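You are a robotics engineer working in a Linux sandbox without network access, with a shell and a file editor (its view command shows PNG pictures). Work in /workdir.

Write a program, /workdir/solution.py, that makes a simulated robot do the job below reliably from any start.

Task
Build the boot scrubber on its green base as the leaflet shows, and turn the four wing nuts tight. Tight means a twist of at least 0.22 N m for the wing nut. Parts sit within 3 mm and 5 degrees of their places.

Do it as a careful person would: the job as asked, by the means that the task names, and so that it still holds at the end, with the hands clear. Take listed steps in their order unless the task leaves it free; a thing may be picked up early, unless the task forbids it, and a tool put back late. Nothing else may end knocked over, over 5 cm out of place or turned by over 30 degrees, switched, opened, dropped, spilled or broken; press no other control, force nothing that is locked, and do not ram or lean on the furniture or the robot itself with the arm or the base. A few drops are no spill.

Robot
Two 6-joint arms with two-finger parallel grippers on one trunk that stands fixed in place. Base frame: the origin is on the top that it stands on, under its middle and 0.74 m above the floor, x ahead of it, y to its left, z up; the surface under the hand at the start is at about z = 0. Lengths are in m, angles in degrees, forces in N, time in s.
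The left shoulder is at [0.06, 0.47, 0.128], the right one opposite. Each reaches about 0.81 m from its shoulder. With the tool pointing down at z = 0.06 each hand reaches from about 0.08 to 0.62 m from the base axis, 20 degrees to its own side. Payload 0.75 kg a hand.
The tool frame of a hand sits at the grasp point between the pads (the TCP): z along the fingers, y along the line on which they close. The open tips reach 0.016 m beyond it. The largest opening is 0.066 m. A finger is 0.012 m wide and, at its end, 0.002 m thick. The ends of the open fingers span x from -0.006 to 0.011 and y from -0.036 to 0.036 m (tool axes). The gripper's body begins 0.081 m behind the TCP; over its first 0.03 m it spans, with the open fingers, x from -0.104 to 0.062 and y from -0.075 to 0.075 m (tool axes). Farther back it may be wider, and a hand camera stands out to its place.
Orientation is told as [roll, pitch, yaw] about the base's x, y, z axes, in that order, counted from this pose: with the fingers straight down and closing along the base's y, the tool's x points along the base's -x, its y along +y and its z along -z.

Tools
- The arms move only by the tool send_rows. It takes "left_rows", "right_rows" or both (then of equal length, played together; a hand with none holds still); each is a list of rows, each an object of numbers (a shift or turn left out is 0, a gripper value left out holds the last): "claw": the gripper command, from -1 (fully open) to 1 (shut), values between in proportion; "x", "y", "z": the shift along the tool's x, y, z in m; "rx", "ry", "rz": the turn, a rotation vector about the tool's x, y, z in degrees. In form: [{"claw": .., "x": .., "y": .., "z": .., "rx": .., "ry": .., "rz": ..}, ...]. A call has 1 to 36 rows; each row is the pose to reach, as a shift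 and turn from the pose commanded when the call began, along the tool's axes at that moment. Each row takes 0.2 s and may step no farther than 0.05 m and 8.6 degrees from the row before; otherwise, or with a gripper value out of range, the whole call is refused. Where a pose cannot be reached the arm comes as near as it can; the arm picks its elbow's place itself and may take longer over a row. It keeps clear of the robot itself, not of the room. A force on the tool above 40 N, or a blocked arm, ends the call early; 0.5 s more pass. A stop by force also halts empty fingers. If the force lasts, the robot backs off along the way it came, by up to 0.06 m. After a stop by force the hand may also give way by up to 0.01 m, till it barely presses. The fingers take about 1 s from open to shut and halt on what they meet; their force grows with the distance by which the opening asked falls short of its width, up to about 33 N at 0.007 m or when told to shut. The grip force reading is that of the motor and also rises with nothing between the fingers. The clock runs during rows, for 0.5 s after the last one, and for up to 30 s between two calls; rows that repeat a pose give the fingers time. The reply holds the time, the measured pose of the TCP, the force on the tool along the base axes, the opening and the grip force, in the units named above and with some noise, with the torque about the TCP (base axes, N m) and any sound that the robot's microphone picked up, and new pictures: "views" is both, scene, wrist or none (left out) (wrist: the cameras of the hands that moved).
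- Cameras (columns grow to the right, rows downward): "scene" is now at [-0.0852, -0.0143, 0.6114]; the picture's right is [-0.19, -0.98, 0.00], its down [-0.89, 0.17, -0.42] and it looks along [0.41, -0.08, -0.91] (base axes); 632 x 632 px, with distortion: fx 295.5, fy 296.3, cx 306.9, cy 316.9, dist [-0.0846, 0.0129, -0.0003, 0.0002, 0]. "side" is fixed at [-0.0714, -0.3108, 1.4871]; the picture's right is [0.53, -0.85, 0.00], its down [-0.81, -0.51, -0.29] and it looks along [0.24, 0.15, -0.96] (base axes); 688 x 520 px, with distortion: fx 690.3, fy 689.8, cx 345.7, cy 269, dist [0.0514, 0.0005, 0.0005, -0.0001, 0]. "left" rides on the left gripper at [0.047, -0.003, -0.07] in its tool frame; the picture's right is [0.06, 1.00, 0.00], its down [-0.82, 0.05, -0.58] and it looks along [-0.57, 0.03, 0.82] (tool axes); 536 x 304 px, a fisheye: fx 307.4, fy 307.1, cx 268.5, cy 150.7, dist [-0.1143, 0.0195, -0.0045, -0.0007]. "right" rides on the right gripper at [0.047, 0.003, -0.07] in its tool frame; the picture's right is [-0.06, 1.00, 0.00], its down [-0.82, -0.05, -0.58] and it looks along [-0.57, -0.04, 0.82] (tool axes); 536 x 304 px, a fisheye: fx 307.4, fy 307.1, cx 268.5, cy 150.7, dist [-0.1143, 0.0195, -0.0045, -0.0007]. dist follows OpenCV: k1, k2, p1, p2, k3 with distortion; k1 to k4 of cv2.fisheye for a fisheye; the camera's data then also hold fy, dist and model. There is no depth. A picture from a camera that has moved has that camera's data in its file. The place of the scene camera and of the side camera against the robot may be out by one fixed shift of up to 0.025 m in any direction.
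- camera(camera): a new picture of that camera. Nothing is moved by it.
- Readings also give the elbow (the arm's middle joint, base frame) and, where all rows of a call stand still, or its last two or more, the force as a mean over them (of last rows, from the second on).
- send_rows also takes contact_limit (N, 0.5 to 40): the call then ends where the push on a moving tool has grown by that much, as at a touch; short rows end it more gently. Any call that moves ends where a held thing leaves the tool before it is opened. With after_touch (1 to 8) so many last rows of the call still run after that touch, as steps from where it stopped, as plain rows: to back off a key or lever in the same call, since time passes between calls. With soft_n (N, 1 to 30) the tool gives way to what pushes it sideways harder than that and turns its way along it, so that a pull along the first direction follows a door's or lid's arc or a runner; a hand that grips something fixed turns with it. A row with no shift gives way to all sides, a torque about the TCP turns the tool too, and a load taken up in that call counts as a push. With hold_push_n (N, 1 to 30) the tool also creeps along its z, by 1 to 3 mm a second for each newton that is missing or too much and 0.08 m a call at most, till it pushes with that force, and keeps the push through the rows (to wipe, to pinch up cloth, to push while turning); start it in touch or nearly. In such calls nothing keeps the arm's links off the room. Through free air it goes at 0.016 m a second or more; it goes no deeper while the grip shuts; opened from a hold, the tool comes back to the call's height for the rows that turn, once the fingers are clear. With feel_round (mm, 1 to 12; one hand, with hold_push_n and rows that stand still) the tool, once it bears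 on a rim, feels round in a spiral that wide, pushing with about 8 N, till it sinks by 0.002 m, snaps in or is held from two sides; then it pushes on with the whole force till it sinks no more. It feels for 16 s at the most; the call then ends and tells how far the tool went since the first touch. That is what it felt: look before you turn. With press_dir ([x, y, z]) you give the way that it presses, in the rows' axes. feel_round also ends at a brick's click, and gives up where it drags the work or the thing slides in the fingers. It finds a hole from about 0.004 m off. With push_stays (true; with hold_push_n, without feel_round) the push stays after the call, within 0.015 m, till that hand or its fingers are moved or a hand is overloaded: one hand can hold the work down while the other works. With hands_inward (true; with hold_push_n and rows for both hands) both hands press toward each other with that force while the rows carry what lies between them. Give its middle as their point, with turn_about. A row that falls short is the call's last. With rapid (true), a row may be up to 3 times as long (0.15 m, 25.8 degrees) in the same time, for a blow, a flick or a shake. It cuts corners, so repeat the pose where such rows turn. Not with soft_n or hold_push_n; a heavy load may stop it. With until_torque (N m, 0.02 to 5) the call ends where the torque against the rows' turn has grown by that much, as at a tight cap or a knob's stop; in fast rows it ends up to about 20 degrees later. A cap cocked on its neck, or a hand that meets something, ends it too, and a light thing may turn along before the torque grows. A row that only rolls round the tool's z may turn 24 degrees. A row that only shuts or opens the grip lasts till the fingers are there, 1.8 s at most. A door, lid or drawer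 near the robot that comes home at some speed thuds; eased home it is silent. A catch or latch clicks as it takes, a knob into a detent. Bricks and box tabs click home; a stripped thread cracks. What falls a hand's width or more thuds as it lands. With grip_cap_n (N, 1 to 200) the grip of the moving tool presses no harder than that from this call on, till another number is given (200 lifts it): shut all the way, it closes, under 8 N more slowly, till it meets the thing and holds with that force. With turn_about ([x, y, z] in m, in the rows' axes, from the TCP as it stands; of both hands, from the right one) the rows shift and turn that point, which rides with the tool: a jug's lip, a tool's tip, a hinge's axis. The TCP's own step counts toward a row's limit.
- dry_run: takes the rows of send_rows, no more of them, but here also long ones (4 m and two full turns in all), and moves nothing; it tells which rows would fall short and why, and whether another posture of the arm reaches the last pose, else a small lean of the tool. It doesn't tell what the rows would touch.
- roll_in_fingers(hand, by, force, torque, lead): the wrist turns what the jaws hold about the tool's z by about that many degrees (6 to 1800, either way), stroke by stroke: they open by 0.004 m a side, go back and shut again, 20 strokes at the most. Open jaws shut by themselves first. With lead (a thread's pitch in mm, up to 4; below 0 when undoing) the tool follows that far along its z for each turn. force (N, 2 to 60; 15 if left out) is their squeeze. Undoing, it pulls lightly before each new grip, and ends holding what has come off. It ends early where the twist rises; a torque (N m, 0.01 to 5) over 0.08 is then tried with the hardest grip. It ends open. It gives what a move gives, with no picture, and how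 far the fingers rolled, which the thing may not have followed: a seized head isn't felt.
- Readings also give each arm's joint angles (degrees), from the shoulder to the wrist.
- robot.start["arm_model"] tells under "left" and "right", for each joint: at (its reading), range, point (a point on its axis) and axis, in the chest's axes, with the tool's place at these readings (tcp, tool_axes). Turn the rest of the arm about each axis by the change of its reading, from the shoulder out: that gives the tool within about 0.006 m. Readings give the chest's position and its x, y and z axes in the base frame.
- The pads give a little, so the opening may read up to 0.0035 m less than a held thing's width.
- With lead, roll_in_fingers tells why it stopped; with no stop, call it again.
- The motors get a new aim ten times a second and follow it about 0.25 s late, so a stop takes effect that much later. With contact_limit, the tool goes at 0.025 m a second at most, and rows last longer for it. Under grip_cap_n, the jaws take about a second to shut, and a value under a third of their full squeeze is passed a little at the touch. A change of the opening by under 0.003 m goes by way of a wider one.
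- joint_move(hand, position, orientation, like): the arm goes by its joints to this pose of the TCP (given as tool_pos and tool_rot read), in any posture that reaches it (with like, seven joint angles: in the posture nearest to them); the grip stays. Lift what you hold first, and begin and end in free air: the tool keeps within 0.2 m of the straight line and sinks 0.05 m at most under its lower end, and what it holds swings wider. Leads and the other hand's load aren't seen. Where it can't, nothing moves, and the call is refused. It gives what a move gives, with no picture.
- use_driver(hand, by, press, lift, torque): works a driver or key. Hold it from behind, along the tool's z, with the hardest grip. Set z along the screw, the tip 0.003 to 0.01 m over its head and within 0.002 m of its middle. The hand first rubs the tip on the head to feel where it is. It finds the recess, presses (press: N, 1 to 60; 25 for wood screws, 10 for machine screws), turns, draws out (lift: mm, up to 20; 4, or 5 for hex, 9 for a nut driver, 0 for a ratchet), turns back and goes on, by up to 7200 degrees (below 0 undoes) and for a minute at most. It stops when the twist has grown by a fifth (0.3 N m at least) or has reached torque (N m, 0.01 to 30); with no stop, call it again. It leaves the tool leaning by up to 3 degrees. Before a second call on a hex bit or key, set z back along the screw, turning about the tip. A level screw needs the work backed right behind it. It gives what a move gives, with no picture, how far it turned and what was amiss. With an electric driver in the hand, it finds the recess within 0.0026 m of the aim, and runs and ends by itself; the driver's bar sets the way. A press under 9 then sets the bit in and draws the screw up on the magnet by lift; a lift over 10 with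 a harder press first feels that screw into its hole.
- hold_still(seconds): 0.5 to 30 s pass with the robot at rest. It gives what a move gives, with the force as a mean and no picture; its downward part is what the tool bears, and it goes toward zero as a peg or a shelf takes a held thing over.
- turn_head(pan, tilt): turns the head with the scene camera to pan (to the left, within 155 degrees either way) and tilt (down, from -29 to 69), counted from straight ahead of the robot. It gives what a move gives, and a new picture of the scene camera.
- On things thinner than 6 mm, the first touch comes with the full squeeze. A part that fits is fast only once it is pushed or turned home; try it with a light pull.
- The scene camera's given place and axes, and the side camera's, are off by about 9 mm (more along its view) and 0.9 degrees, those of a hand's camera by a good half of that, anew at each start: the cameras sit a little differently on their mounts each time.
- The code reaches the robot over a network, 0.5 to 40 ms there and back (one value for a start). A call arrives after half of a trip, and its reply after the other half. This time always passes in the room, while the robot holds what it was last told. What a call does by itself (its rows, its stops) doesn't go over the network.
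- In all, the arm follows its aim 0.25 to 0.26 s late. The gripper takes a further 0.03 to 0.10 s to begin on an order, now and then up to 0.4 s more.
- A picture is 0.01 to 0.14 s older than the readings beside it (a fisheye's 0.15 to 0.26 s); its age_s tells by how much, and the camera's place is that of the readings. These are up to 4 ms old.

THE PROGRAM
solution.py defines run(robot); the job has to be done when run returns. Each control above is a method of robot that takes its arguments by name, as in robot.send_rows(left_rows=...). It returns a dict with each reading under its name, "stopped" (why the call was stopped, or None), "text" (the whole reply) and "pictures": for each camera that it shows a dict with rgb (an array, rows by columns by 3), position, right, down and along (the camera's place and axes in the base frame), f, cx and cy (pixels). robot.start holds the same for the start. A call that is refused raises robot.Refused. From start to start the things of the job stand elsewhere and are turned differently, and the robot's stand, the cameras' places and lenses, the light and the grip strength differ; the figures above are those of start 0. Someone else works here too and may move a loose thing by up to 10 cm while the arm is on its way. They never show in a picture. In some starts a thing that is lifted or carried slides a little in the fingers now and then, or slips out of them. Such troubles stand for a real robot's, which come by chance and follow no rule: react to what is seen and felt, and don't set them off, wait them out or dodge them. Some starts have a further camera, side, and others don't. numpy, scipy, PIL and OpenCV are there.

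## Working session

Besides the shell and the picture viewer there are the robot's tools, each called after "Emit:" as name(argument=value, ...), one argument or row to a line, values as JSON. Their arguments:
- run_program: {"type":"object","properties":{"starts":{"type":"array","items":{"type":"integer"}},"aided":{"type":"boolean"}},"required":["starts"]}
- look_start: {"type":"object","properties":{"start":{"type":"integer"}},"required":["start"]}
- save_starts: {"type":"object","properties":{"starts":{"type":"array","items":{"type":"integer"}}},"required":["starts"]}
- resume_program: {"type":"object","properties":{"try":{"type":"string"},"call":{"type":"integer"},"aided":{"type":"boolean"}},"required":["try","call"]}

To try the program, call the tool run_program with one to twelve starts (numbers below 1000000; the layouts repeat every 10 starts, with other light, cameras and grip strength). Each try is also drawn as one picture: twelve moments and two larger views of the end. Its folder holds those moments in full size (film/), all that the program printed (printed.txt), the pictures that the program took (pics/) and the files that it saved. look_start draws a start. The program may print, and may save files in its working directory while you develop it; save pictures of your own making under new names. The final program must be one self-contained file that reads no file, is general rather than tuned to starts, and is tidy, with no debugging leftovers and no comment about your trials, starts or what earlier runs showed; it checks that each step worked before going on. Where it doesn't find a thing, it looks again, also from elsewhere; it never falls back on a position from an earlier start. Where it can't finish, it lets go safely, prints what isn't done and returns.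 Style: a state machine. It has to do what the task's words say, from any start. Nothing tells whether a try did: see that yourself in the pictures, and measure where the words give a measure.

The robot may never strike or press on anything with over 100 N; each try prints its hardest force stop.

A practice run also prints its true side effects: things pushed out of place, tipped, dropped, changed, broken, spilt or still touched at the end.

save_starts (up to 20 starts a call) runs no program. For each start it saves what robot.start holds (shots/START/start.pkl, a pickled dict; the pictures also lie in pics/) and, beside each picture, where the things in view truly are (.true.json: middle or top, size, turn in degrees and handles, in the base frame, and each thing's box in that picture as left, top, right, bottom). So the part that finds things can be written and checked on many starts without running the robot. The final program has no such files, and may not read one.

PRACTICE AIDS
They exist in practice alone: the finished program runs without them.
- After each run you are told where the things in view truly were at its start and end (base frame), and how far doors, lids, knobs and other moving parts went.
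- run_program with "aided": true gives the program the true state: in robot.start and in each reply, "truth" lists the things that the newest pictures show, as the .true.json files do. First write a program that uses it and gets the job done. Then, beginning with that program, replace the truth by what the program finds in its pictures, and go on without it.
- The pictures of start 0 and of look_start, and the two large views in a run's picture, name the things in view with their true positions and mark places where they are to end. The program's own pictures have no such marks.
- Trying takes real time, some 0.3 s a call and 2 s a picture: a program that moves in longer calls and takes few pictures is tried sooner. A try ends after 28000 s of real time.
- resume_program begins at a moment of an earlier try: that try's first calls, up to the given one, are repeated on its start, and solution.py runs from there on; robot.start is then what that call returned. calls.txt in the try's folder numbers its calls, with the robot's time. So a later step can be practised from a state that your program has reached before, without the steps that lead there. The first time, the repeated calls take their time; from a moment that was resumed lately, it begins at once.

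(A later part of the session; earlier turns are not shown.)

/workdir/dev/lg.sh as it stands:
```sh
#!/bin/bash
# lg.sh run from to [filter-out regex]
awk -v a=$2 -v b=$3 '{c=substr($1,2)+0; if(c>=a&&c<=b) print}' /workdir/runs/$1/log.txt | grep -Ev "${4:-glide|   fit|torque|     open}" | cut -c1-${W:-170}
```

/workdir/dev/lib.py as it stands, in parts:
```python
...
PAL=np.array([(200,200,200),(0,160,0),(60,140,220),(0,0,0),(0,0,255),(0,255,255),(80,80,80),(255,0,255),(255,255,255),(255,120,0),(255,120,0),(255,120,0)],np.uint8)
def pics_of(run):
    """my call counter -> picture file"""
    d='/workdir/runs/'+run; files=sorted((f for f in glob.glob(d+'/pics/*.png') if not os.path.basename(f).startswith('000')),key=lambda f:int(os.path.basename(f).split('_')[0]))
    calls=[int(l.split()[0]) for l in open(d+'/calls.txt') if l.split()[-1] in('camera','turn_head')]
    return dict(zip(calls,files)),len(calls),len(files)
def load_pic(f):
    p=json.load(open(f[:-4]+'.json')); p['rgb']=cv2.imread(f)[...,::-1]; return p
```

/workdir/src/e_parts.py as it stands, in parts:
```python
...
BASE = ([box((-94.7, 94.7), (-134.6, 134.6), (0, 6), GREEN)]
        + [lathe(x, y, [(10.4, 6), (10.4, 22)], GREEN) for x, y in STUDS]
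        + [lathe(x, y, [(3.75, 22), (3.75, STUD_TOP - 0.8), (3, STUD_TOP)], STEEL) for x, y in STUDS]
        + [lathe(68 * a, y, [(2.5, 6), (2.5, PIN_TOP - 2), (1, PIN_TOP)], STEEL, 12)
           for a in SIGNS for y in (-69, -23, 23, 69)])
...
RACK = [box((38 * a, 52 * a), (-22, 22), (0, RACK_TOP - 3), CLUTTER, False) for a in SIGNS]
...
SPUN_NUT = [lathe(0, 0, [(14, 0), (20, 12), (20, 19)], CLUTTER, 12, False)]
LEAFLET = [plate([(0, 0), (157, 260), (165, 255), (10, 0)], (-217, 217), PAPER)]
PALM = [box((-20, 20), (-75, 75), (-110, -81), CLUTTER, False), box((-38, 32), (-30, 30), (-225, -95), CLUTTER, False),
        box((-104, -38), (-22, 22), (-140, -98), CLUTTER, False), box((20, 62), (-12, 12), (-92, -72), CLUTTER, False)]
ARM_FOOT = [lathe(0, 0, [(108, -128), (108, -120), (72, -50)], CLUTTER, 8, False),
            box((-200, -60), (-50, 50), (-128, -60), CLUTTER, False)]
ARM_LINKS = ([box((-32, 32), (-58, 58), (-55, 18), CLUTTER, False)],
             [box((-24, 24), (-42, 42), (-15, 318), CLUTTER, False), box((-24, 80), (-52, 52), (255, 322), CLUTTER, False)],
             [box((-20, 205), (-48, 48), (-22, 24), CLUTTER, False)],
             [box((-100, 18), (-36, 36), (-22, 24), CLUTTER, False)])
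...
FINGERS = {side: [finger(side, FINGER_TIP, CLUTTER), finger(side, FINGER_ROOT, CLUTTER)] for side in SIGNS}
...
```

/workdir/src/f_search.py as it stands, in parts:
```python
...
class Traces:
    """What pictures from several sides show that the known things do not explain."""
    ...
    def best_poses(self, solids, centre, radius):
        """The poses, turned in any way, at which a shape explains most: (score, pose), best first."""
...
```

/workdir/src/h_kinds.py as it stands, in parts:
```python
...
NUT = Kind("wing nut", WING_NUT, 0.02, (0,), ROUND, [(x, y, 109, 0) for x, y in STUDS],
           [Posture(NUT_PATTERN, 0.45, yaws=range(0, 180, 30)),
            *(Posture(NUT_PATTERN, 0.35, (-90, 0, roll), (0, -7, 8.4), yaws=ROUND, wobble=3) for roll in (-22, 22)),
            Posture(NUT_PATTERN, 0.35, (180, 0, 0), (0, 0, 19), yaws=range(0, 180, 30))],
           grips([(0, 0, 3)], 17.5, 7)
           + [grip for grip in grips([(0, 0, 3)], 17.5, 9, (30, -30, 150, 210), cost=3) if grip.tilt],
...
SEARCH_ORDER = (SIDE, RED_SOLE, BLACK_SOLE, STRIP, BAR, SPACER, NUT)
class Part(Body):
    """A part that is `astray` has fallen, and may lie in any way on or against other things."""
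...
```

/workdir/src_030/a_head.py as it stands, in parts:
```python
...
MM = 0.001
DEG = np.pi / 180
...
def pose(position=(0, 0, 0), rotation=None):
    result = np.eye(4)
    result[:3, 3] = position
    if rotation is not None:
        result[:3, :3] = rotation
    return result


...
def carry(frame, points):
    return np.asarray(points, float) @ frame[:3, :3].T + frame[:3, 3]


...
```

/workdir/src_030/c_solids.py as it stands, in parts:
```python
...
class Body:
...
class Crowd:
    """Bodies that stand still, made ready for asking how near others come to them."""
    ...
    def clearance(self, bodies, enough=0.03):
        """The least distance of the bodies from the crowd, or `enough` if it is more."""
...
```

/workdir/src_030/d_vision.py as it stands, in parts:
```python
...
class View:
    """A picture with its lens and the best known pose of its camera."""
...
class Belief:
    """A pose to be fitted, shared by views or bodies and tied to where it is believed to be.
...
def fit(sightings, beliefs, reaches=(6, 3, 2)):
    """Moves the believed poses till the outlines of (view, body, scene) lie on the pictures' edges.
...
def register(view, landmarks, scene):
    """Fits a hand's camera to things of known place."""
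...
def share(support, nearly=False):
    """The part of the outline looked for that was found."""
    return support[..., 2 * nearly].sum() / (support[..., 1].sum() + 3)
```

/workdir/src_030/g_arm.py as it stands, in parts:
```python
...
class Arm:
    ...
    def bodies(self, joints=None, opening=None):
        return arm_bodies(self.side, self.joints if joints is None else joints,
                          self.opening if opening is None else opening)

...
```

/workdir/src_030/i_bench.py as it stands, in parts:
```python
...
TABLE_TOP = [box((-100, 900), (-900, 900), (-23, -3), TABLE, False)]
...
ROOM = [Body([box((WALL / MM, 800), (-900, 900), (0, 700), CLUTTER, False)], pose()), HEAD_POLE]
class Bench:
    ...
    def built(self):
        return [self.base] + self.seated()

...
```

```bash
cd /workdir; X='glide|   fit|torque|     open|agree|go_and_see|held|== (choose|review|recover)|track_base|stock|count_in|verify|lower|insert|align|on_pegs'; for r in 1003 1000; do echo $r; c=$(grep DROP runs/031_start$r/log.txt | tail -1 | tr -d '[' | cut -d' ' -f1); W=130 dev/lg.sh 031_start$r $c 2000 "$X" | head -14; done;  echo 1015;  c=$(grep "DROP spacer" runs/031_start1015/log.txt | tail -1 | tr -d '[' | cut -d' ' -f1); W=130 dev/lg.sh 031_start1015 $c 560 "$X|SETBACK" | head -24;  c=$(grep "DROP strip" runs/031_start1015/log.txt | tail -1 | tr -d '[' | cut -d' ' -f1); W=130 dev/lg.sh 031_start1015 $c 2000 "$X" | head -24; echo; grep -h -A1 "SQUEEZE (" runs/031*/log.txt | grep -c SQUEEZE
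```

```text
1003
[410 887 c69] DROP spacer [244. 198. 169.] from base [-68.  48. 166.]
[412 889 c69] SETBACK bring Setback('dropped on purpose') 
[427 942 c75]   TRACE spacer tube False 3 [242. 201.   0.] up [0. 0. 1.]
[433 964 c77] == inspect right spacer tube seat None tilt 0 at [ 381. -341.    0.] 0 to [140.   0.]
[435 973 c78]   pinpoint True [ 384.6 -336.8   -0.6] -0.2
[435 973 c78] == grasp right spacer tube seat None tilt 0 at [ 385. -337.   -1.] 0 to [140.   0.]
[437 976 c78]   still_there True
[445 989 c78] == lay_down
[451 1004 c79] == inspect left spacer tube seat 1 tilt 0 at [140.   0.   0.] 45 to [245. 262.]
[456 1030 c79]   pinpoint True [137.1  -2.1  -0.7] 0.2
[456 1030 c79] == grasp left spacer tube seat 1 tilt 0 at [137.  -2.  -1.] 0 to [245. 262.]
[458 1033 c79]   still_there True
[464 1044 c79] == bring
[488 1090 c84] RECOVERED
1000
[624 1546 c100] DROP spacer [ 282. -268.  165.] from base [ -33. -119.  162.]
[625 1547 c100] !! send_rows  {'heard': 'thud'} []
[626 1548 c100] SETBACK bring Setback('dropped on purpose') 
[637 1587 c105]   TRACE spacer tube False 2 [ 278. -270.    0.] up [0. 0. 1.]
[640 1597 c108] == inspect right spacer tube seat 0 tilt 16 at [ 579. -102.    0.] 0 to [ 247. -261.]
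[643 1610 c109]   pinpoint True [578.5 -99.8  -0.1] 0.1
[643 1610 c109] == grasp right spacer tube seat 0 tilt 16 at [ 579. -100.   -0.] 0 to [ 247. -261.]
[645 1612 c109]   still_there True
[653 1627 c109] == bring
[676 1671 c113] RECOVERED
[676 1671 c113] real 2179
1015
[336 772 c63] DROP spacer [258. -58. 221.] from base [ -58. -112.  218.]
[344 789 c64] == look_at_seat
[358 834 c70]   TRACE spacer tube True 4 [328. -97.  -1.] up [ 0.02 -0.01  1.  ]
[363 857 c73]   SQUEEZE (array([-0., -0., -3.,  0., -0.,  0.]), 38, array([ 0.,  0., 17.]))
[363 857 c73] == grasp right spacer tube seat None tilt 8 at [328. -97.  -1.] 134 to [ 120. -100.]
[366 870 c73]   still_there False
[381 923 c77]   TRACE spacer tube True 3 [322. -89.   6.] up [-0.85 -0.02  0.53]
[387 942 c79]   SQUEEZE (array([-2., -2., -3.,  0.,  0., -0.]), 35, array([ 0.,  0., 19.]))
[387 942 c79] == grasp right spacer tube seat None tilt 36 at [322. -89.   6.] -58 to [ 120. -100.]
[390 954 c80]   still_there False
[409 1014 c85]   TRACE spacer tube True 4 [329. -99.  -1.] up [ 0.03 -0.02  1.  ]
[414 1034 c87] == grasp right spacer tube seat 2 tilt 0 at [329. -99.  -1.] -30 to [385. -58.]
[417 1046 c87]   still_there False
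[435 1102 c92]   TRACE spacer tube False 3 [329. -99.  -1.] up [ 0.03 -0.02  1.  ]
[440 1121 c93] == inspect right spacer tube seat 0 tilt 8 at [329. -96.   0.] 0 to [249. -59.]
[443 1132 c94]   pinpoint True [328.7 -96.9  -0.2] -1.4
[443 1132 c94] == grasp right spacer tube seat 0 tilt 8 at [329. -97.  -0.] -1 to [249. -59.]
[445 1135 c94]   still_there False
[455 1163 c97] == inspect right spacer tube seat 2 tilt 0 at [327. -96.   0.] 0 to [385. -58.]
[458 1176 c97]   pinpoint True [330.1 -96.6  -0.2] -0.4
[458 1176 c97] == grasp right spacer tube seat 2 tilt 0 at [330. -97.  -0.] 0 to [385. -58.]
[460 1180 c97]   still_there False
[467 1200 c100] == inspect left spacer tube seat None tilt 36 at [633.  88.   0.] 0 to [400. 275.]
[470 1214 c101]   pinpoint True [627.8  88.8  -1.1] -2.3
[808 1966 c139] DROP strip [311. -86. 170.] from base [  -6. -140.  167.]
[810 1968 c139] SETBACK bring Setback('dropped on purpose') 
[828 2026 c147]   TRACE cover strip True 4 [ 320. -101.   -1.] up [-0.   -0.05  1.  ]
[833 2048 c151]   SQUEEZE (array([10.,  2., -3., 24., -0.,  0.]), 40, array([-56.,   0.,   4.]))
[833 2048 c151] == grasp right cover strip seat None tilt 36 at [ 320. -101.   -1.] 1 to [ 340. -200.]
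[836 2066 c151]   still_there True
[840 2073 c151] SETBACK grasp Setback('the fingers did not close on the cover strip') 
[857 2132 c159]   TRACE cover strip True 3 [319. -96.   1.] up [-0.   -0.3   0.95]
[862 2153 c164]   SQUEEZE (array([10.,  0., -3.,  8.,  0., -0.]), 40, array([56.,  0.,  4.]))
[862 2153 c164] == grasp right cover strip seat None tilt 36 at [319. -96.   1.] -179 to [ 340. -200.]
[865 2171 c164]   still_there True
[872 2183 c164] SETBACK grasp Setback('the fingers did not close on the cover strip') 
[893 2251 c172]   TRACE cover strip True 4 [319. -96.  -2.] up [0.01 0.11 0.99]
[899 2274 c175]   SQUEEZE None
[899 2274 c175] == inspect right cover strip seat 0 tilt 0 at [ 179. -252.    0.] 17 to [317. -58.]
[901 2283 c176]   pinpoint True [ 178.  -245.9   14.8] 16.6
[901 2283 c176] == grasp right cover strip seat 0 tilt 0 at [ 178. -246.   15.] 17 to [317. -58.]
[903 2287 c176]   still_there True
[908 2297 c176] == bring
[934 2334 c179] real 3074

13
```

```bash
cd /workdir; for d in runs/031*; do awk -v d=${d##*start} '/SQUEEZE \(/{s=$0; gsub(/array|[(),]/,"",s); on=1; n=0} on&&/== grasp/{g=$6" "$7" "$8} on&&(/SETBACK/||/== lay_down/){print d, substr(s,1,110),"|",g,"|",$4,$5,$6,$7,$8,$9,$10,$11; on=0}' $d/log.txt; done | cut -c1-200; sed -n 176,215p src/f_search.py; sed -n 1,28p src/f_search.py; sed -n 72,98p src/f_search.py
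```

```text
1000 [180 417 c31]   SQUEEZE [10.  0. -3. 24. -0. -0.] 42 [-64.   0.  11.] | left red sole | SETBACK grasp Setback('the fingers did not close on
1000 [216 550 c46]   SQUEEZE [-0.  0.  0. -8.  0.  0.] 42 [64.  0.  8.] | right red sole | == lay_down      
1000 [322 812 c61]   SQUEEZE [ 10.   0.  -3. -16.   0.   0.] 42 [64.  0.  8.] | right black sole | SETBACK grasp Setback('the fingers did not close on
1000 [355 912 c70]   SQUEEZE [-10.   0.  -3. -16.  -0.  -0.] 42 [64.  0.  8.] | right black sole | == lay_down      
1004 [163 398 c30]   SQUEEZE [ -0.   0.  -3. -24.   0.   0.] 42 [64.  0.  8.] | left red sole | == lay_down      
1004 [369 904 c71]   SQUEEZE [-0. -0.  0.  8.  0.  0.] 18 [-40.  12.  18.] | right scraper bar | SETBACK grasp Setback('the scraper bar has been moved')
1005 [403 874 c64]   SQUEEZE [ -0.   0.  -3. -16.  -0.  -0.] 32 [ 3. -0. 13.] | left spacer tube | == lay_down      
1006 [796 1895 c136]   SQUEEZE [-10.   0.  -3.   0.   0.   0.] 40 [-56.   0.   2.] | left cover strip | == lay_down      
1007 [161 368 c29]   SQUEEZE [ 0. -0.  0.  8.  0.  0.] 57 [30.  3. 22.] | left black sole | == lay_down      
1015 [363 857 c73]   SQUEEZE [-0. -0. -3.  0. -0.  0.] 38 [ 0.  0. 17.] | right spacer tube | SETBACK grasp Setback('the spacer tube has been moved')
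1015 [387 942 c79]   SQUEEZE [-2. -2. -3.  0.  0. -0.] 35 [ 0.  0. 19.] | right spacer tube | SETBACK grasp Setback('the spacer tube has been moved')
1015 [833 2048 c151]   SQUEEZE [10.  2. -3. 24. -0.  0.] 40 [-56.   0.   4.] | right cover strip | SETBACK grasp Setback('the fingers did not close on
1015 [862 2153 c164]   SQUEEZE [10.  0. -3.  8.  0. -0.] 40 [56.  0.  4.] | right cover strip | SETBACK grasp Setback('the fingers did not close on
    """Slices of bare table on the four sides of a shape."""
    return [(TABLE, share / 4, xs, ys, z) for a in SIGNS
            for xs, ys in (((a * x, a * x), (-y / 2, y / 2)), ((-x / 2, x / 2), (a * y, a * y)))]


def sole_pattern(colour):
    return Pattern([(colour, 0.25, (-42, 42), (-8, 8), 40), (colour, 0.25, (-42, 42), (-8, 8), 22),
                    (WOOD, 0.25, (-81, -54), (-10, 10), 12), (WOOD, 0.25, (54, 81), (-10, 10), 12)], 9, np.pi)


def fallen_sole_pattern(colour):
    return Pattern([(colour, 0.4, (-42, 42), (20, 41), 22), (WOOD, 0.3, (-81, 81), (3, 13), 26),
                    (WOOD, 0.15, (-81, -54), (3, 13), 8), (WOOD, 0.15, (54, 81), (3, 13), 8)], 8)


BASE_PATTERN = Pattern([(GREEN, 0.2, (-8, 8), (-8, 8), 6), (GREEN, 0.8, (-90, 90), (-130, 130), 6)], 20, np.pi)
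SIDE_PATTERN = Pattern([(YELLOW, 0.4, (-45, 45), (22, 42), 33), (WOOD, 0.4, (-81, 81), (-13, 13), 38),
                        (WOOD, 0.2, (-81, 81), (-13, 13), 12)], 11)
FALLEN_SIDE_PATTERN = Pattern([(YELLOW, 0.25, (-45, 45), (-12, 12), 58), (YELLOW, 0.25, (-45, 45), (-12, 12), 40),
                               (WOOD, 0.25, (-81, -58), (-16, 16), 30), (WOOD, 0.25, (58, 81), (-16, 16), 30)], 11, np.pi)
STRIP_PATTERN = Pattern([(GREEN, 1.0, (-82, 82), (-11, 11), 6)], 8, np.pi)
BAR_PATTERN = Pattern([(STEEL, 0.3, (100, 125), (-10, 10), 3), (STEEL, 0.3, (-125, -100), (-10, 10), 3),
                       (BLADE, 0.2, (-90, 90), (-9, 6), 3), (BLADE, 0.2, (-90, 90), (11.5, 11.5), 31)], 8)
FALLEN_BAR_PATTERN = Pattern([(STEEL, 0.5, (-88, 88), (-6, 16), 2), (BLADE, 0.25, (-125, 125), (-11, -11), 6),
                              (BLADE, 0.25, (-125, 125), (-11, -11), 22)], 8)
SPACER_PATTERN = Pattern([(BLACK, 0.5, (-4, 4), (-4, 4), 28), (BLACK, 0.5, (-4, 4), (-4, 4), 6),
                          *surround(38, 38, 0.8, 18)], 4, 1 * DEG)
FALLEN_SPACER_PATTERN = Pattern([(BLACK, 1.0, (-14, 14), (-6, 6), 12), *surround(34, 24, 0.8, 12)], 4, np.pi)
NUT_PATTERN = Pattern([(RIDGE, 0.7, (-5, 5), (-5, 5), 8), (BLADE, 0.15, (11, 17), (0, 0), 14),
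                       (BLADE, 0.15, (-17, -11), (0, 0), 14), *surround(30, 30, 0.8, 8)], 4, np.pi)
LEAFLET_PATTERN = Pattern([(PAPER, 0.1, (6, 10), (-4, 4), 12)]
                          + [(PAPER, 0.3, (0.6 * z,) * 2, (-205, 205), z) for z in (12, 130, 250)], 20)


# ---------------------------------------------------------------- finding things by their colours

REWARDS = np.zeros((12, 12), np.float32)
REWARDS[:, TABLE] = -1
REWARDS[np.diag_indices(12)] = 1
REWARDS[TABLE] = np.where(np.arange(12) == TABLE, 0, -1)
REWARDS[TABLE, CLUTTER] = REWARDS[CLUTTER] = 0
REWARDS[STEEL, (PAPER, GREEN)] = 0.5
REWARDS[BLADE, (TABLE, PAPER, STEEL)] = (0, 0.7, 1)
REWARDS[RIDGE, (STEEL, PAPER, GREEN, BLACK)] = (1, 0.5, 0.5, 0.4)
REWARDS[PAPER, STEEL] = -1


class Pattern:
    """Points inside a shape, level by level, with the material that a camera should see there."""

    def __init__(self, slices, spacing, period=2 * np.pi):
        """A slice is (material, share of the score, x span, y span, z), in mm."""
        self.groups = []
        for material, share, xs, ys, z in slices:
            axes = [np.linspace(*span, max(2, round(abs(span[1] - span[0]) / spacing) + 1)) for span in (xs, ys)]
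            points = np.array(list(itertools.product(*axes))) * MM
            self.groups.append((material, share / len(points), points, z * MM))
        self.anchor = self.groups[0][2].mean(0)
        radius = max(norm(points).max() for _, _, points, _ in self.groups)
        self.yaw_step, self.period = min(5 * MM / radius, 20 * DEG), period


        return self.layer(8 * MM)[norm(self.cells - point[:2]).argmin()] == CLUTTER

    def best(self, pattern, level=0.0, allowed=on_table, yaws=None):
        """The best score and pose of a pattern that rests at the given level.

        The middle of the pattern's first slice has to lie on its own colour, at an allowed place."""
        rewards = [REWARDS[material][self.layer(level + z)] * share for material, share, _, z in pattern.groups]
        anchor = pattern.anchor
        seeds = np.flatnonzero((rewards[0] > 0) & allowed(self.cells))
        seeds = seeds[::len(seeds) // 1500 + 1]
        if yaws is None:
            yaws = np.arange(0, pattern.period, pattern.yaw_step)
        best = (-1.0, None)
        for yaw in yaws if len(seeds) else ():
            spin = turn(Z * yaw)[:2, :2]
            score = 0
            for reward, (_, _, points, _) in zip(rewards, pattern.groups):
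                steps = np.round((points - anchor) @ spin.T / self.cell).astype(int) @ (self.shape[1], 1)
                score = score + reward.take(seeds[:, None] + steps, mode="clip").sum(1)
            if score.max() > best[0]:
                middle = self.cells[seeds[score > score.max() - 0.01]]
                middle = middle[norm(middle - self.cells[seeds[score.argmax()]]) < 15 * MM].mean(0)
                best = (score.max(), flat_pose(*(middle - spin @ anchor), level, yaw))
        return best


def agreement(view, body, scene):
```

```bash
cd /workdir/dev; grep -l "hunt_" t*.py | tr '\n' ' '; cat $(grep -l "hunt_" t*.py | tail -1) | head -30; ls ../runs/031*/hunt_*.pkl | wc -l; ls ../runs/031_start1015/d4[14]*still*; python3 - <<'E'
from rec import *
ims=[]
for run,cs in (('031_start1003',range(415,428)),('031_start1000',range(628,638))):
    P=pics_of(run)[0]; L=[cv2.imread(P[c]) for c in cs if c in P and 'scene' not in P[c]]; ims+=(L+L)[:3]
ims+=[cv2.resize(cv2.imread(f),(536,304)) for f in sorted(glob.glob('/workdir/runs/031_start1015/d4[146]*still*'))[:3]]
cv2.imwrite('/workdir/v/a.jpg',np.vstack([np.hstack(ims[i:i+3]) for i in (0,3,6)]))
E
W=150 ./lg.sh 031_start1015 417 417 xxx;  W=150 ./lg.sh 031_start1015 445 445 xxx
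```

```text
49
../runs/031_start1015/d417_3_still_there.jpg
../runs/031_start1015/d445_5_still_there.jpg
[417 1046 c87]    fit d417_3_still_there.jpg 29/54 | 0.0 -0.2 -0.0 0.0 -0.0 0.3
[417 1046 c87]    agree 0.10 still_there
[417 1046 c87]   still_there False
[417 1046 c87] SETBACK grasp Setback('the spacer tube has been moved') 
[417 1046 c87] == recover
[445 1135 c94]    fit d445_5_still_there.jpg 28/47 | 0.0 -0.2 -0.1 0.0 -0.0 0.6
[445 1135 c94]    agree 0.14 still_there
[445 1135 c94]   still_there False
[445 1135 c94] SETBACK grasp Setback('the spacer tube has been moved') 
[445 1135 c94] == recover
```

View /workdir/v/a.jpg

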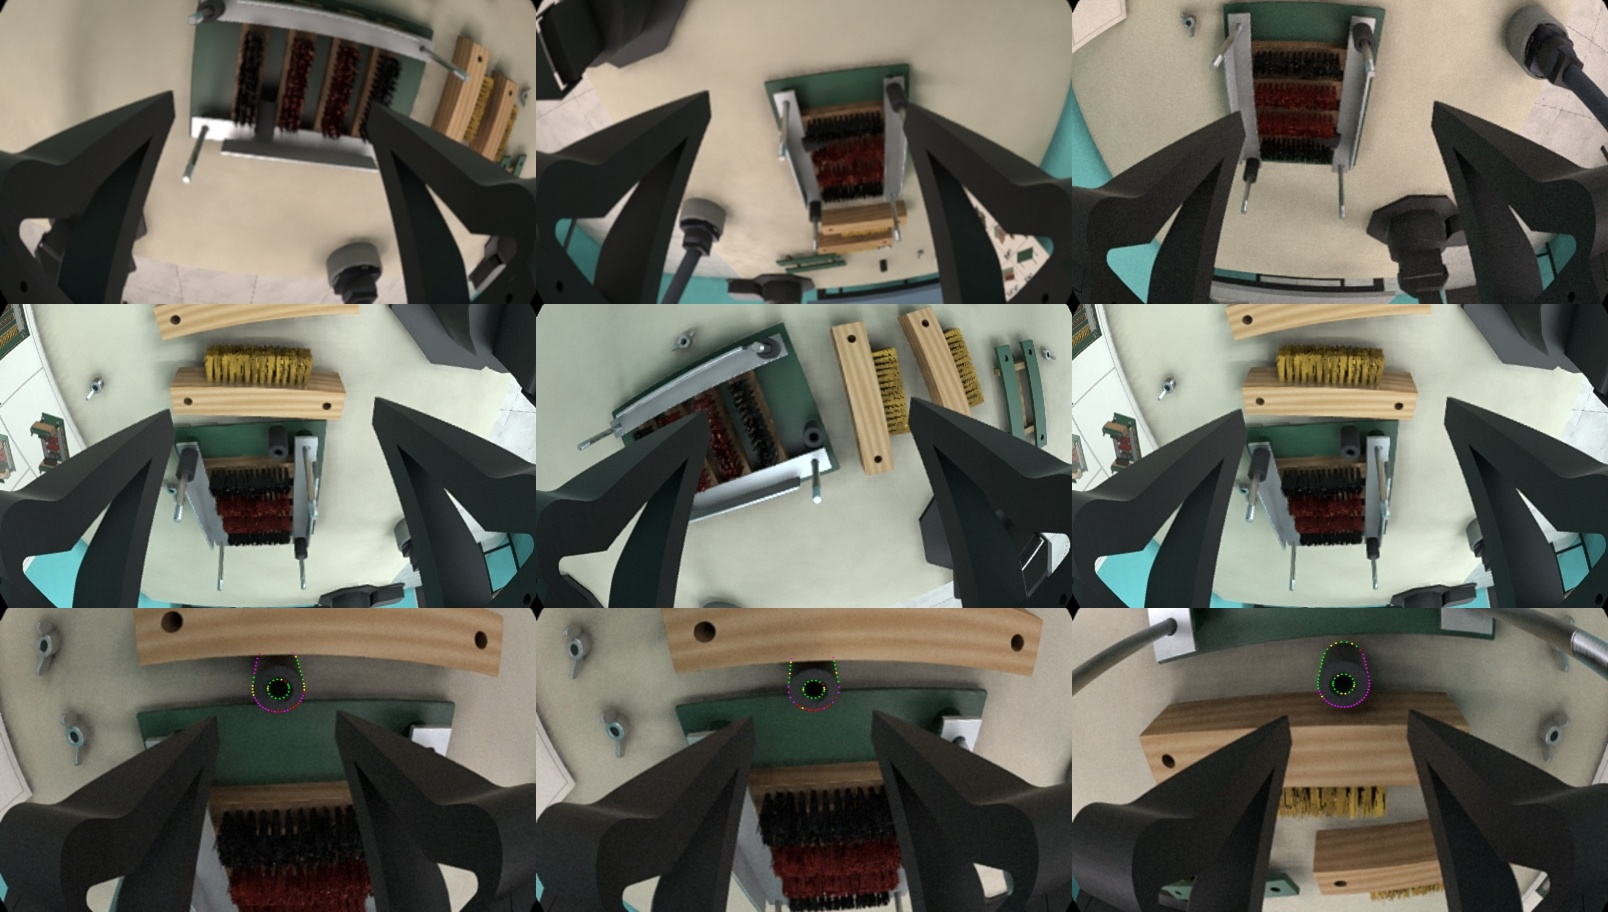

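```bash
cd /workdir/dev; sed -n 68,108p ../src/d_vision.py; sed -n 98,109p ../src/f_search.py; cat > t77.py <<'E'
from rec import *
import dbg_solids
K={k.name:k for k in SEARCH_ORDER}
def load_hunt(f):
    S=pickle.load(open(f,'rb')); B=Bench(); B.base=Body(BASE,S['base']); B.leaflet=[Body(LEAFLET,x) for x in S['leaf']]; B.racks=[Body(RACK,x) for x in S['racks']]
    for n,x,s in S['parts']:
        p=Part(K[n],x); p.seat=s; B.parts.append(p); p.solids=SPUN_NUT if s is not None and p.kind is NUT else p.solids
    p=Part(K[S['part'][0]],S['part'][1]); p.astray=True; B.parts.append(p); V=[]
    SOL=[FINGERS[-1],FINGERS[1],ARM_FOOT,*ARM_LINKS,PALM]
    for d,sc in S['views']:
        v=View(d); v.screens=[Body(SOL[i],x) for i,x in sc]; V.append(v)
    return B,V,p,S['radius']
if __name__=='__main__':
    ims=[]
    for f in ('031_start1003/hunt_427','031_start1000/hunt_637','031_start1015/hunt_435'):
        B,V,p,r=load_hunt('/workdir/runs/%s.pkl'%f); ims+=[PAL[v.labels] for v in (V+V)[:3]]
    ims[-1]=PAL[View(load_pic(pics_of('031_start1015')[0][445])).labels]
    cv2.imwrite('/workdir/v/a.jpg',np.vstack([np.hstack(ims[i:i+3]) for i in (0,3,6)]))
E
sed -i '/dbg_solids/d' t77.py; python3 t77.py; sed -n 3,6p ../src/c_solids.py
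```

```text
                    cv2.fillConvexPoly(mask, cv2.convexHull(self.project(points).round().astype(np.int32)), 1)
        return cv2.dilate(mask, np.ones((2 * grow + 1, 2 * grow + 1), np.uint8)) > 0

    def labels(self):
        """Each pixel's material, judged by its colour against that of the table around it."""
        logs = np.log(cv2.GaussianBlur(self.rgb.astype(np.float32), (0, 0), 0.8) + 12)
        tint = cv2.transform(logs, np.array([(1 / 3, 1 / 3, 1 / 3), (1, -1, 0), (0, 1, -1)], np.float32))
        small = cv2.resize(tint, None, fx=0.25, fy=0.25, interpolation=cv2.INTER_AREA)
        pixels = np.indices(small.shape[:2])[::-1].reshape(2, -1).T * 4 + 1.5
        seen = (on_table(self.on_level(pixels, 0)) & self.shows(pixels)).reshape(small.shape[:2])
        pale = small[seen & (abs(small - (5.2, 0.05, 0.16)) < (0.8, 0.14, 0.13)).all(-1)]
        table = np.broadcast_to(commonest(pale) if len(pale) else (5.2, 0.05, 0.16), small.shape)
        for _ in range(3):
            plain = (seen & (abs(small - table) < (0.5, 0.045, 0.028)).all(-1)).astype(np.float32)[..., None]
            weight = cv2.GaussianBlur(plain, (0, 0), 10)[..., None]
            table = (cv2.GaussianBlur(small * plain, (0, 0), 10) + 1e-3 * table) / (weight + 1e-3)
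        light, reddish, yellowish = np.moveaxis(tint - cv2.resize(table, tint.shape[1::-1]), -1, 0)
        rules = ((RED, (reddish > 0.33) & (yellowish < 0.3)),
                 (YELLOW, (yellowish > 0.33) & (reddish > -0.05)),
                 (GREEN, (reddish < -0.2) & (yellowish > -0.1) & (light < -0.3)),
                 (BLACK, (light < -1.05) | ((light < -0.6) & (yellowish < -0.04))),
                 (WOOD, (reddish > 0.065) & (yellowish > 0.065)),
                 (STEEL, (yellowish < -0.04) & (reddish + yellowish < -0.11)),
                 (PAPER, yellowish < -0.035),
                 (TABLE, (abs(reddish + 0.03) < 0.1) & (yellowish < 0.065) & (light > -0.6)))
        return np.select([rule for _, rule in rules], [name for name, _ in rules], CLUTTER).astype(np.uint8)


def on_table(points):
    return (points[..., 0] > 0.03) & (points[..., 0] < 0.72) & (abs(points[..., 1]) < 0.74)


def commonest(tints):
    """The middle of the densest cluster of hues."""
    counts, *bins = np.histogram2d(tints[:, 1], tints[:, 2], 50, ((-0.15, 0.35),) * 2)
    peak = np.unravel_index(ndimage.gaussian_filter(counts, 1.5).argmax(), counts.shape)
    distance = norm(tints[:, 1:] - (bins[0][peak[0]], bins[1][peak[1]]))
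    return np.median(tints[distance <= distance.min() + 0.03], 0)


def agreement(view, body, scene):
    """How well the picture's colours suit the body where it should show: from -1 to 1."""
    pixels = np.argwhere(view.silhouette([body]) & ~view.silhouette(view.screens, 3))[:, ::-1]
    pixels = pixels[::len(pixels) // 700 + 1]
    pixels = pixels[view.shows(pixels)]
    if len(pixels) < 10:
        return 0.0
    rays = view.rays(pixels)
    depth, material = cast([body], view.eye, rays)
    visible = np.isfinite(depth) & (depth <= cast(scene, view.eye, rays)[0])
    return REWARDS[material, view.labels[pixels[:, 1], pixels[:, 0]]][visible].sum() / (visible.sum() + 1)

TABLE, GREEN, WOOD, BLACK, RED, YELLOW, HOLE, CLUTTER, PAPER, STEEL, BLADE, RIDGE = range(12)
COLOURS = np.array([(200, 190, 160), (55, 100, 68), (200, 152, 105), (38, 38, 38), (105, 30, 24),
                    (165, 125, 30), (12, 9, 6), (0, 0, 0), (215, 205, 190)] + [(150, 160, 160)] * 3, np.float32)
```

View /workdir/v/a.jpg

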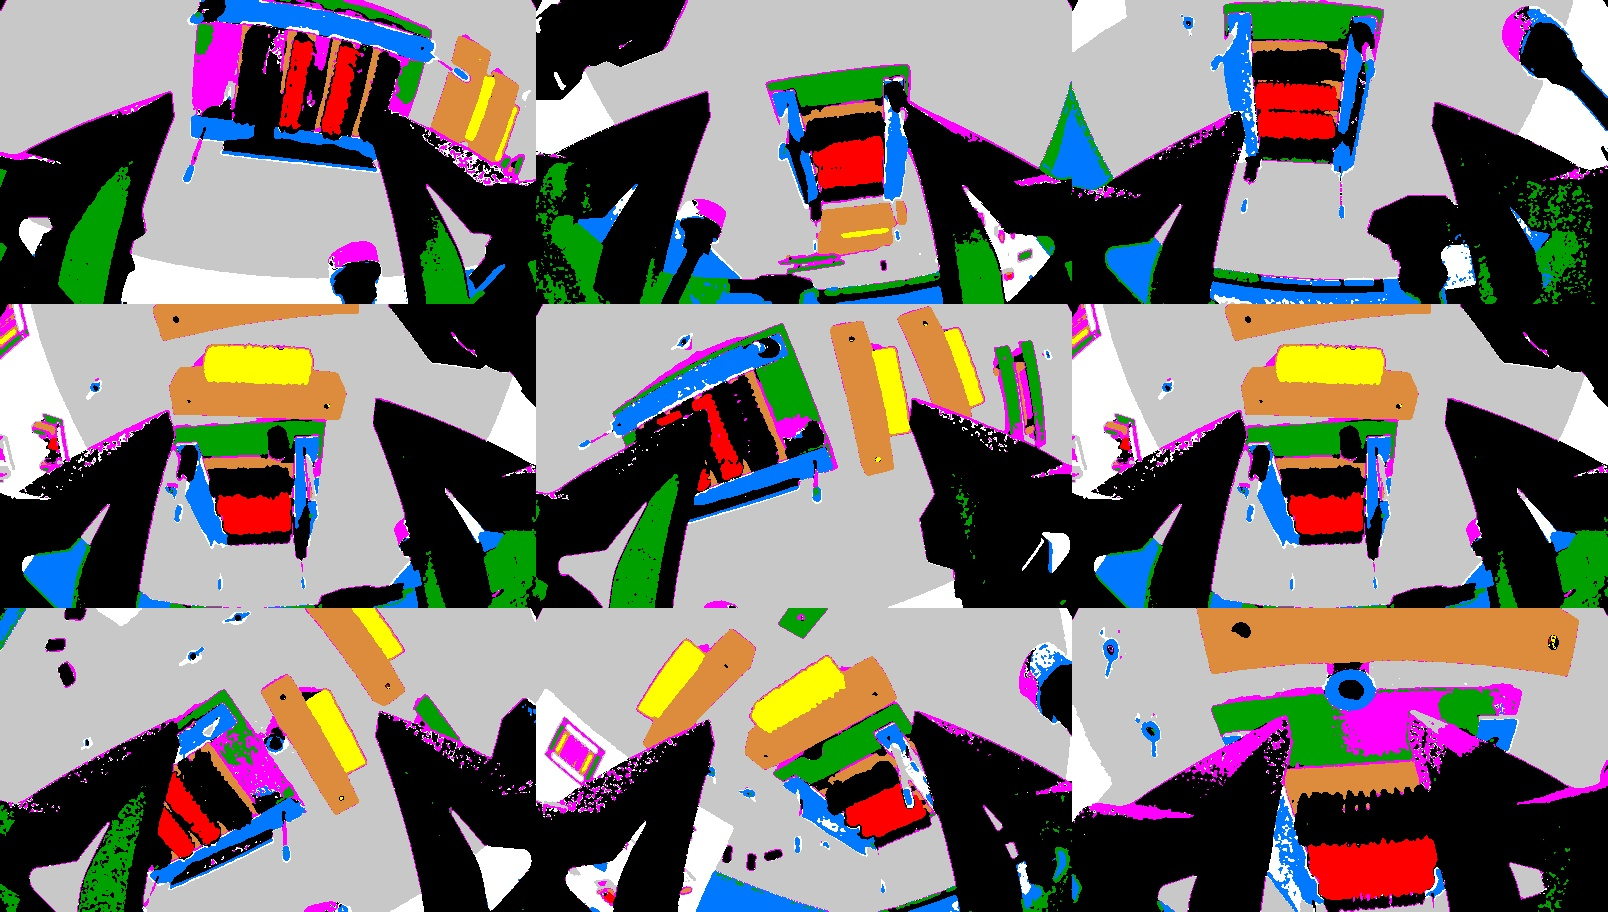

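```bash
cd /workdir/dev; cat > t78.py <<'E'
from t77 import *
def cands(f):
    B,V,p,r=load_hunt(f); scene=B.bodies(p)
    for v in V: register(v,B.built(),scene)
    T=Traces(V,scene+ROOM+[Body(TABLE_TOP,pose())]); out=[]; crowd=Crowd(scene+[Body(TABLE_TOP,pose(Z*0.003))])
    for score,frame in T.best_poses(p.solids,p.frame[:3,3],r)[:6]:
        t=Part(p.kind,frame); s=fit([(v,t,scene+[t]) for v in V],[Belief([t],4*MM,6*DEG)],(10,7,5,3,2))
        out.append((min(share(s),2*score),score,share(s),t.frame,crowd.clearance([t])))
    return B,V,p,out
if __name__=='__main__':
    for f in sorted(glob.glob('/workdir/runs/031*/hunt_*.pkl'))[int(sys.argv[1])::2]:
        B,V,p,out=cands(f); o=max(out,key=lambda o:o[0]); c=carry(o[3],p.solids[0].middle)
        print(f[24:28],f[34:-4],p.kind.name[:6],len(V),'sc %.2f sup %.2f'%o[1:3],'top %.2f'%out[0][1],(c*1e3).round(),o[3][2,:3].round(1),'cl %.0f'%(o[4]*1e3),'FAIL'*int(o[0]<=0.4),flush=True)
E
export OMP_NUM_THREADS=1 OPENBLAS_NUM_THREADS=1; python3 t78.py 0 > /tmp/o1 2>&1 & python3 t78.py 1 >/tmp/o2 2>&1; wait; sort /tmp/o1 /tmp/o2
```

```text
000/ 11 red so 4 sc 0.84 sup 0.93 top 0.84 [ 317. -117.   25.] [-0.  -0.3  1. ] cl -7 
000/ 19 black  2 sc 1.06 sup 0.94 top 1.08 [ 319. -205.   26.] [ 0.  -0.4  0.9] cl -1 
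000/ 37 spacer 2 sc 1.01 sup 0.23 top 1.02 [ 272. -254.   21.] [-0.5  0.8  0.2] cl -2 FAIL
000/ 50 black  3 sc 0.83 sup 0.91 top 0.84 [ 319. -200.   25.] [-0.  -0.3  0.9] cl -4 
000/ 75 red so 3 sc 0.93 sup 0.92 top 0.94 [ 316. -121.   25.] [-0.  -0.5  0.9] cl -5 
001/ 02 scrape 3 sc 0.69 sup 0.47 top 0.73 [245. 123.  52.] [0.  0.8 0.6] cl -10 
001/ 21 side b 4 sc 0.93 sup 0.72 top 0.94 [284. -79.  24.] [-0.1  0.   1. ] cl -1 
001/ 71 red so 3 sc 0.97 sup 0.86 top 0.97 [342. 116.  34.] [ 0.  -0.9 -0.4] cl -1 
002/ 01 spacer 3 sc 0.69 sup 0.88 top 0.70 [458. -54.   9.] [-0.9  0.4 -0.1] cl -3 
002/ 24 wing n 3 sc 0.49 sup 0.19 top 0.49 [ 525. -333.  109.] [ 0.2 -0.9 -0.2] cl 30 FAIL
002/ 37 spacer 3 sc 0.83 sup 0.81 top 0.84 [456. -55.   7.] [-1.   0.2  0.1] cl -5 
003/ 02 spacer 2 sc 0.93 sup 0.50 top 0.95 [271. 197.  35.] [-0.8  0.6  0.3] cl -1 
003/ 27 spacer 3 sc 0.87 sup 0.33 top 0.90 [249. 194.  42.] [ 0.1 -0.9  0.3] cl -1 FAIL
004/ 09 scrape 3 sc 0.84 sup 0.57 top 0.90 [487.  14.   4.] [-0.   0.9 -0.3] cl -9 
004/ 58 red so 4 sc 0.75 sup 0.97 top 0.75 [321.  52.  26.] [-0.  -0.4  0.9] cl -1 
004/ 64 scrape 3 sc 0.85 sup 0.41 top 0.86 [472.  55.  -6.] [-0.   0.7  0.7] cl -9 
004/ 80 scrape 2 sc 1.10 sup 0.70 top 1.11 [420. 361.  14.] [ 0. -1.  0.] cl 1 
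004/ 89 scrape 3 sc 0.75 sup 0.49 top 0.82 [482.  18. -10.] [0.  1.  0.2] cl -7 
005/ 82 cover  3 sc 0.81 sup 0.98 top 0.82 [ 329. -161.    3.] [ 0.  -0.2 -1. ] cl -4 
005/ 98 spacer 4 sc 0.75 sup 0.51 top 0.76 [303. 155.  19.] [-0.9  0.5  0. ] cl -0 
006/ 06 red so 2 sc 0.90 sup 0.85 top 0.92 [384. 422.   8.] [-0.  0.  1.] cl -1 
006/ 08 cover  2 sc 1.04 sup 0.81 top 1.06 [ 297. -292.   18.] [-0.  -0.1 -1. ] cl 2 
006/ 23 side b 3 sc 1.10 sup 0.85 top 1.10 [ 343. -125.   20.] [-0. -0.  1.] cl -1 
006/ 25 cover  4 sc 0.85 sup 0.90 top 0.85 [192. 171.  40.] [ 0.4  0.1 -0.9] cl -2 
006/ 29 spacer 4 sc 0.73 sup 0.70 top 0.74 [270.  -3.  10.] [-0.6  0.8  0. ] cl -1 
006/ 93 cover  2 sc 0.99 sup 0.73 top 1.00 [301. 160.  55.] [-0.  -0.4  0.9] cl -9 
007/ 17 scrape 3 sc 0.11 sup 0.53 top 0.11 [244.  93.  50.] [ 0.  -0.9 -0.5] cl -5 FAIL
007/ 56 black  3 sc 0.85 sup 0.94 top 0.86 [323. 156.  26.] [-0.  -0.3  0.9] cl -1 
008/ 02 scrape 4 sc 0.62 sup 0.33 top 0.65 [ 194. -128.  -12.] [-0.   0.4  0.9] cl -10 FAIL
008/ 58 scrape 4 sc 0.65 sup 0.38 top 0.65 [ 192. -153.  -10.] [0.  0.4 0.9] cl -10 FAIL
008/ 64 scrape 4 sc 0.41 sup 0.42 top 0.45 [ 182. -159.   -9.] [0.  0.4 0.9] cl -9 
008/ 91 red so 3 sc 0.94 sup 0.95 top 0.94 [ 313. -145.   24.] [ 0.  -1.  -0.1] cl 0 
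009/ 55 red so 3 sc 0.97 sup 0.95 top 0.97 [318.  40.  24.] [-0.  -1.  -0.1] cl 0 
009/ 57 side b 3 sc 1.02 sup 0.76 top 1.02 [ 300. -133.   20.] [-0.  0.  1.] cl -0 
012/ 04 scrape 3 sc 0.76 sup 0.75 top 0.77 [278.  47.  33.] [-0.2 -1.   0. ] cl -1 
012/ 23 scrape 3 sc 0.62 sup 0.46 top 0.65 [274.  49.  39.] [-0.3  0.1  0.9] cl -4 
012/ 40 spacer 3 sc 0.85 sup 0.85 top 0.86 [ 372. -269.   10.] [-0.8  0.5 -0. ] cl -2 
012/ 47 scrape 3 sc 0.67 sup 0.41 top 0.67 [283.  56.  36.] [-0.3  0.1  1. ] cl -5 
012/ 50 side b 3 sc 0.94 sup 0.70 top 0.95 [ 278. -228.   19.] [0. 0. 1.] cl -1 
012/ 71 scrape 3 sc 0.73 sup 0.50 top 0.73 [260.  33.  66.] [ 0.3  0.8 -0.5] cl 0 
012/ 93 scrape 3 sc 0.63 sup 0.44 top 0.64 [271.  44.  45.] [0.3 0.7 0.7] cl -3 
015/ 09 spacer 4 sc 0.70 sup 0.70 top 0.70 [329. -99.  17.] [ 0. -0.  1.] cl -1 
015/ 28 cover  4 sc 0.62 sup 0.64 top 0.63 [ 320. -101.    3.] [-0.  -0.1  1. ] cl -1 
015/ 35 spacer 3 sc 0.71 sup 0.38 top 0.72 [ 331. -101.   14.] [-0.7  0.4 -0.6] cl -5 FAIL
015/ 57 cover  3 sc 0.92 sup 0.79 top 0.93 [319. -98.   4.] [ 0.  -0.3 -1. ] cl -4 
015/ 58 spacer 4 sc 0.58 sup 0.72 top 0.59 [328. -98.  17.] [-0. -0. -1.] cl -1 
015/ 73 scrape 3 sc 0.99 sup 0.39 top 1.00 [527. 114.   6.] [0.1 0.6 0.8] cl -10 FAIL
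015/ 81 spacer 3 sc 0.69 sup 0.49 top 0.70 [ 331. -101.   15.] [-0.7  0.4 -0.5] cl -7 
015/ 93 cover  4 sc 0.65 sup 0.96 top 0.66 [319. -96.   2.] [-0.   0.1 -1. ] cl -4 
```

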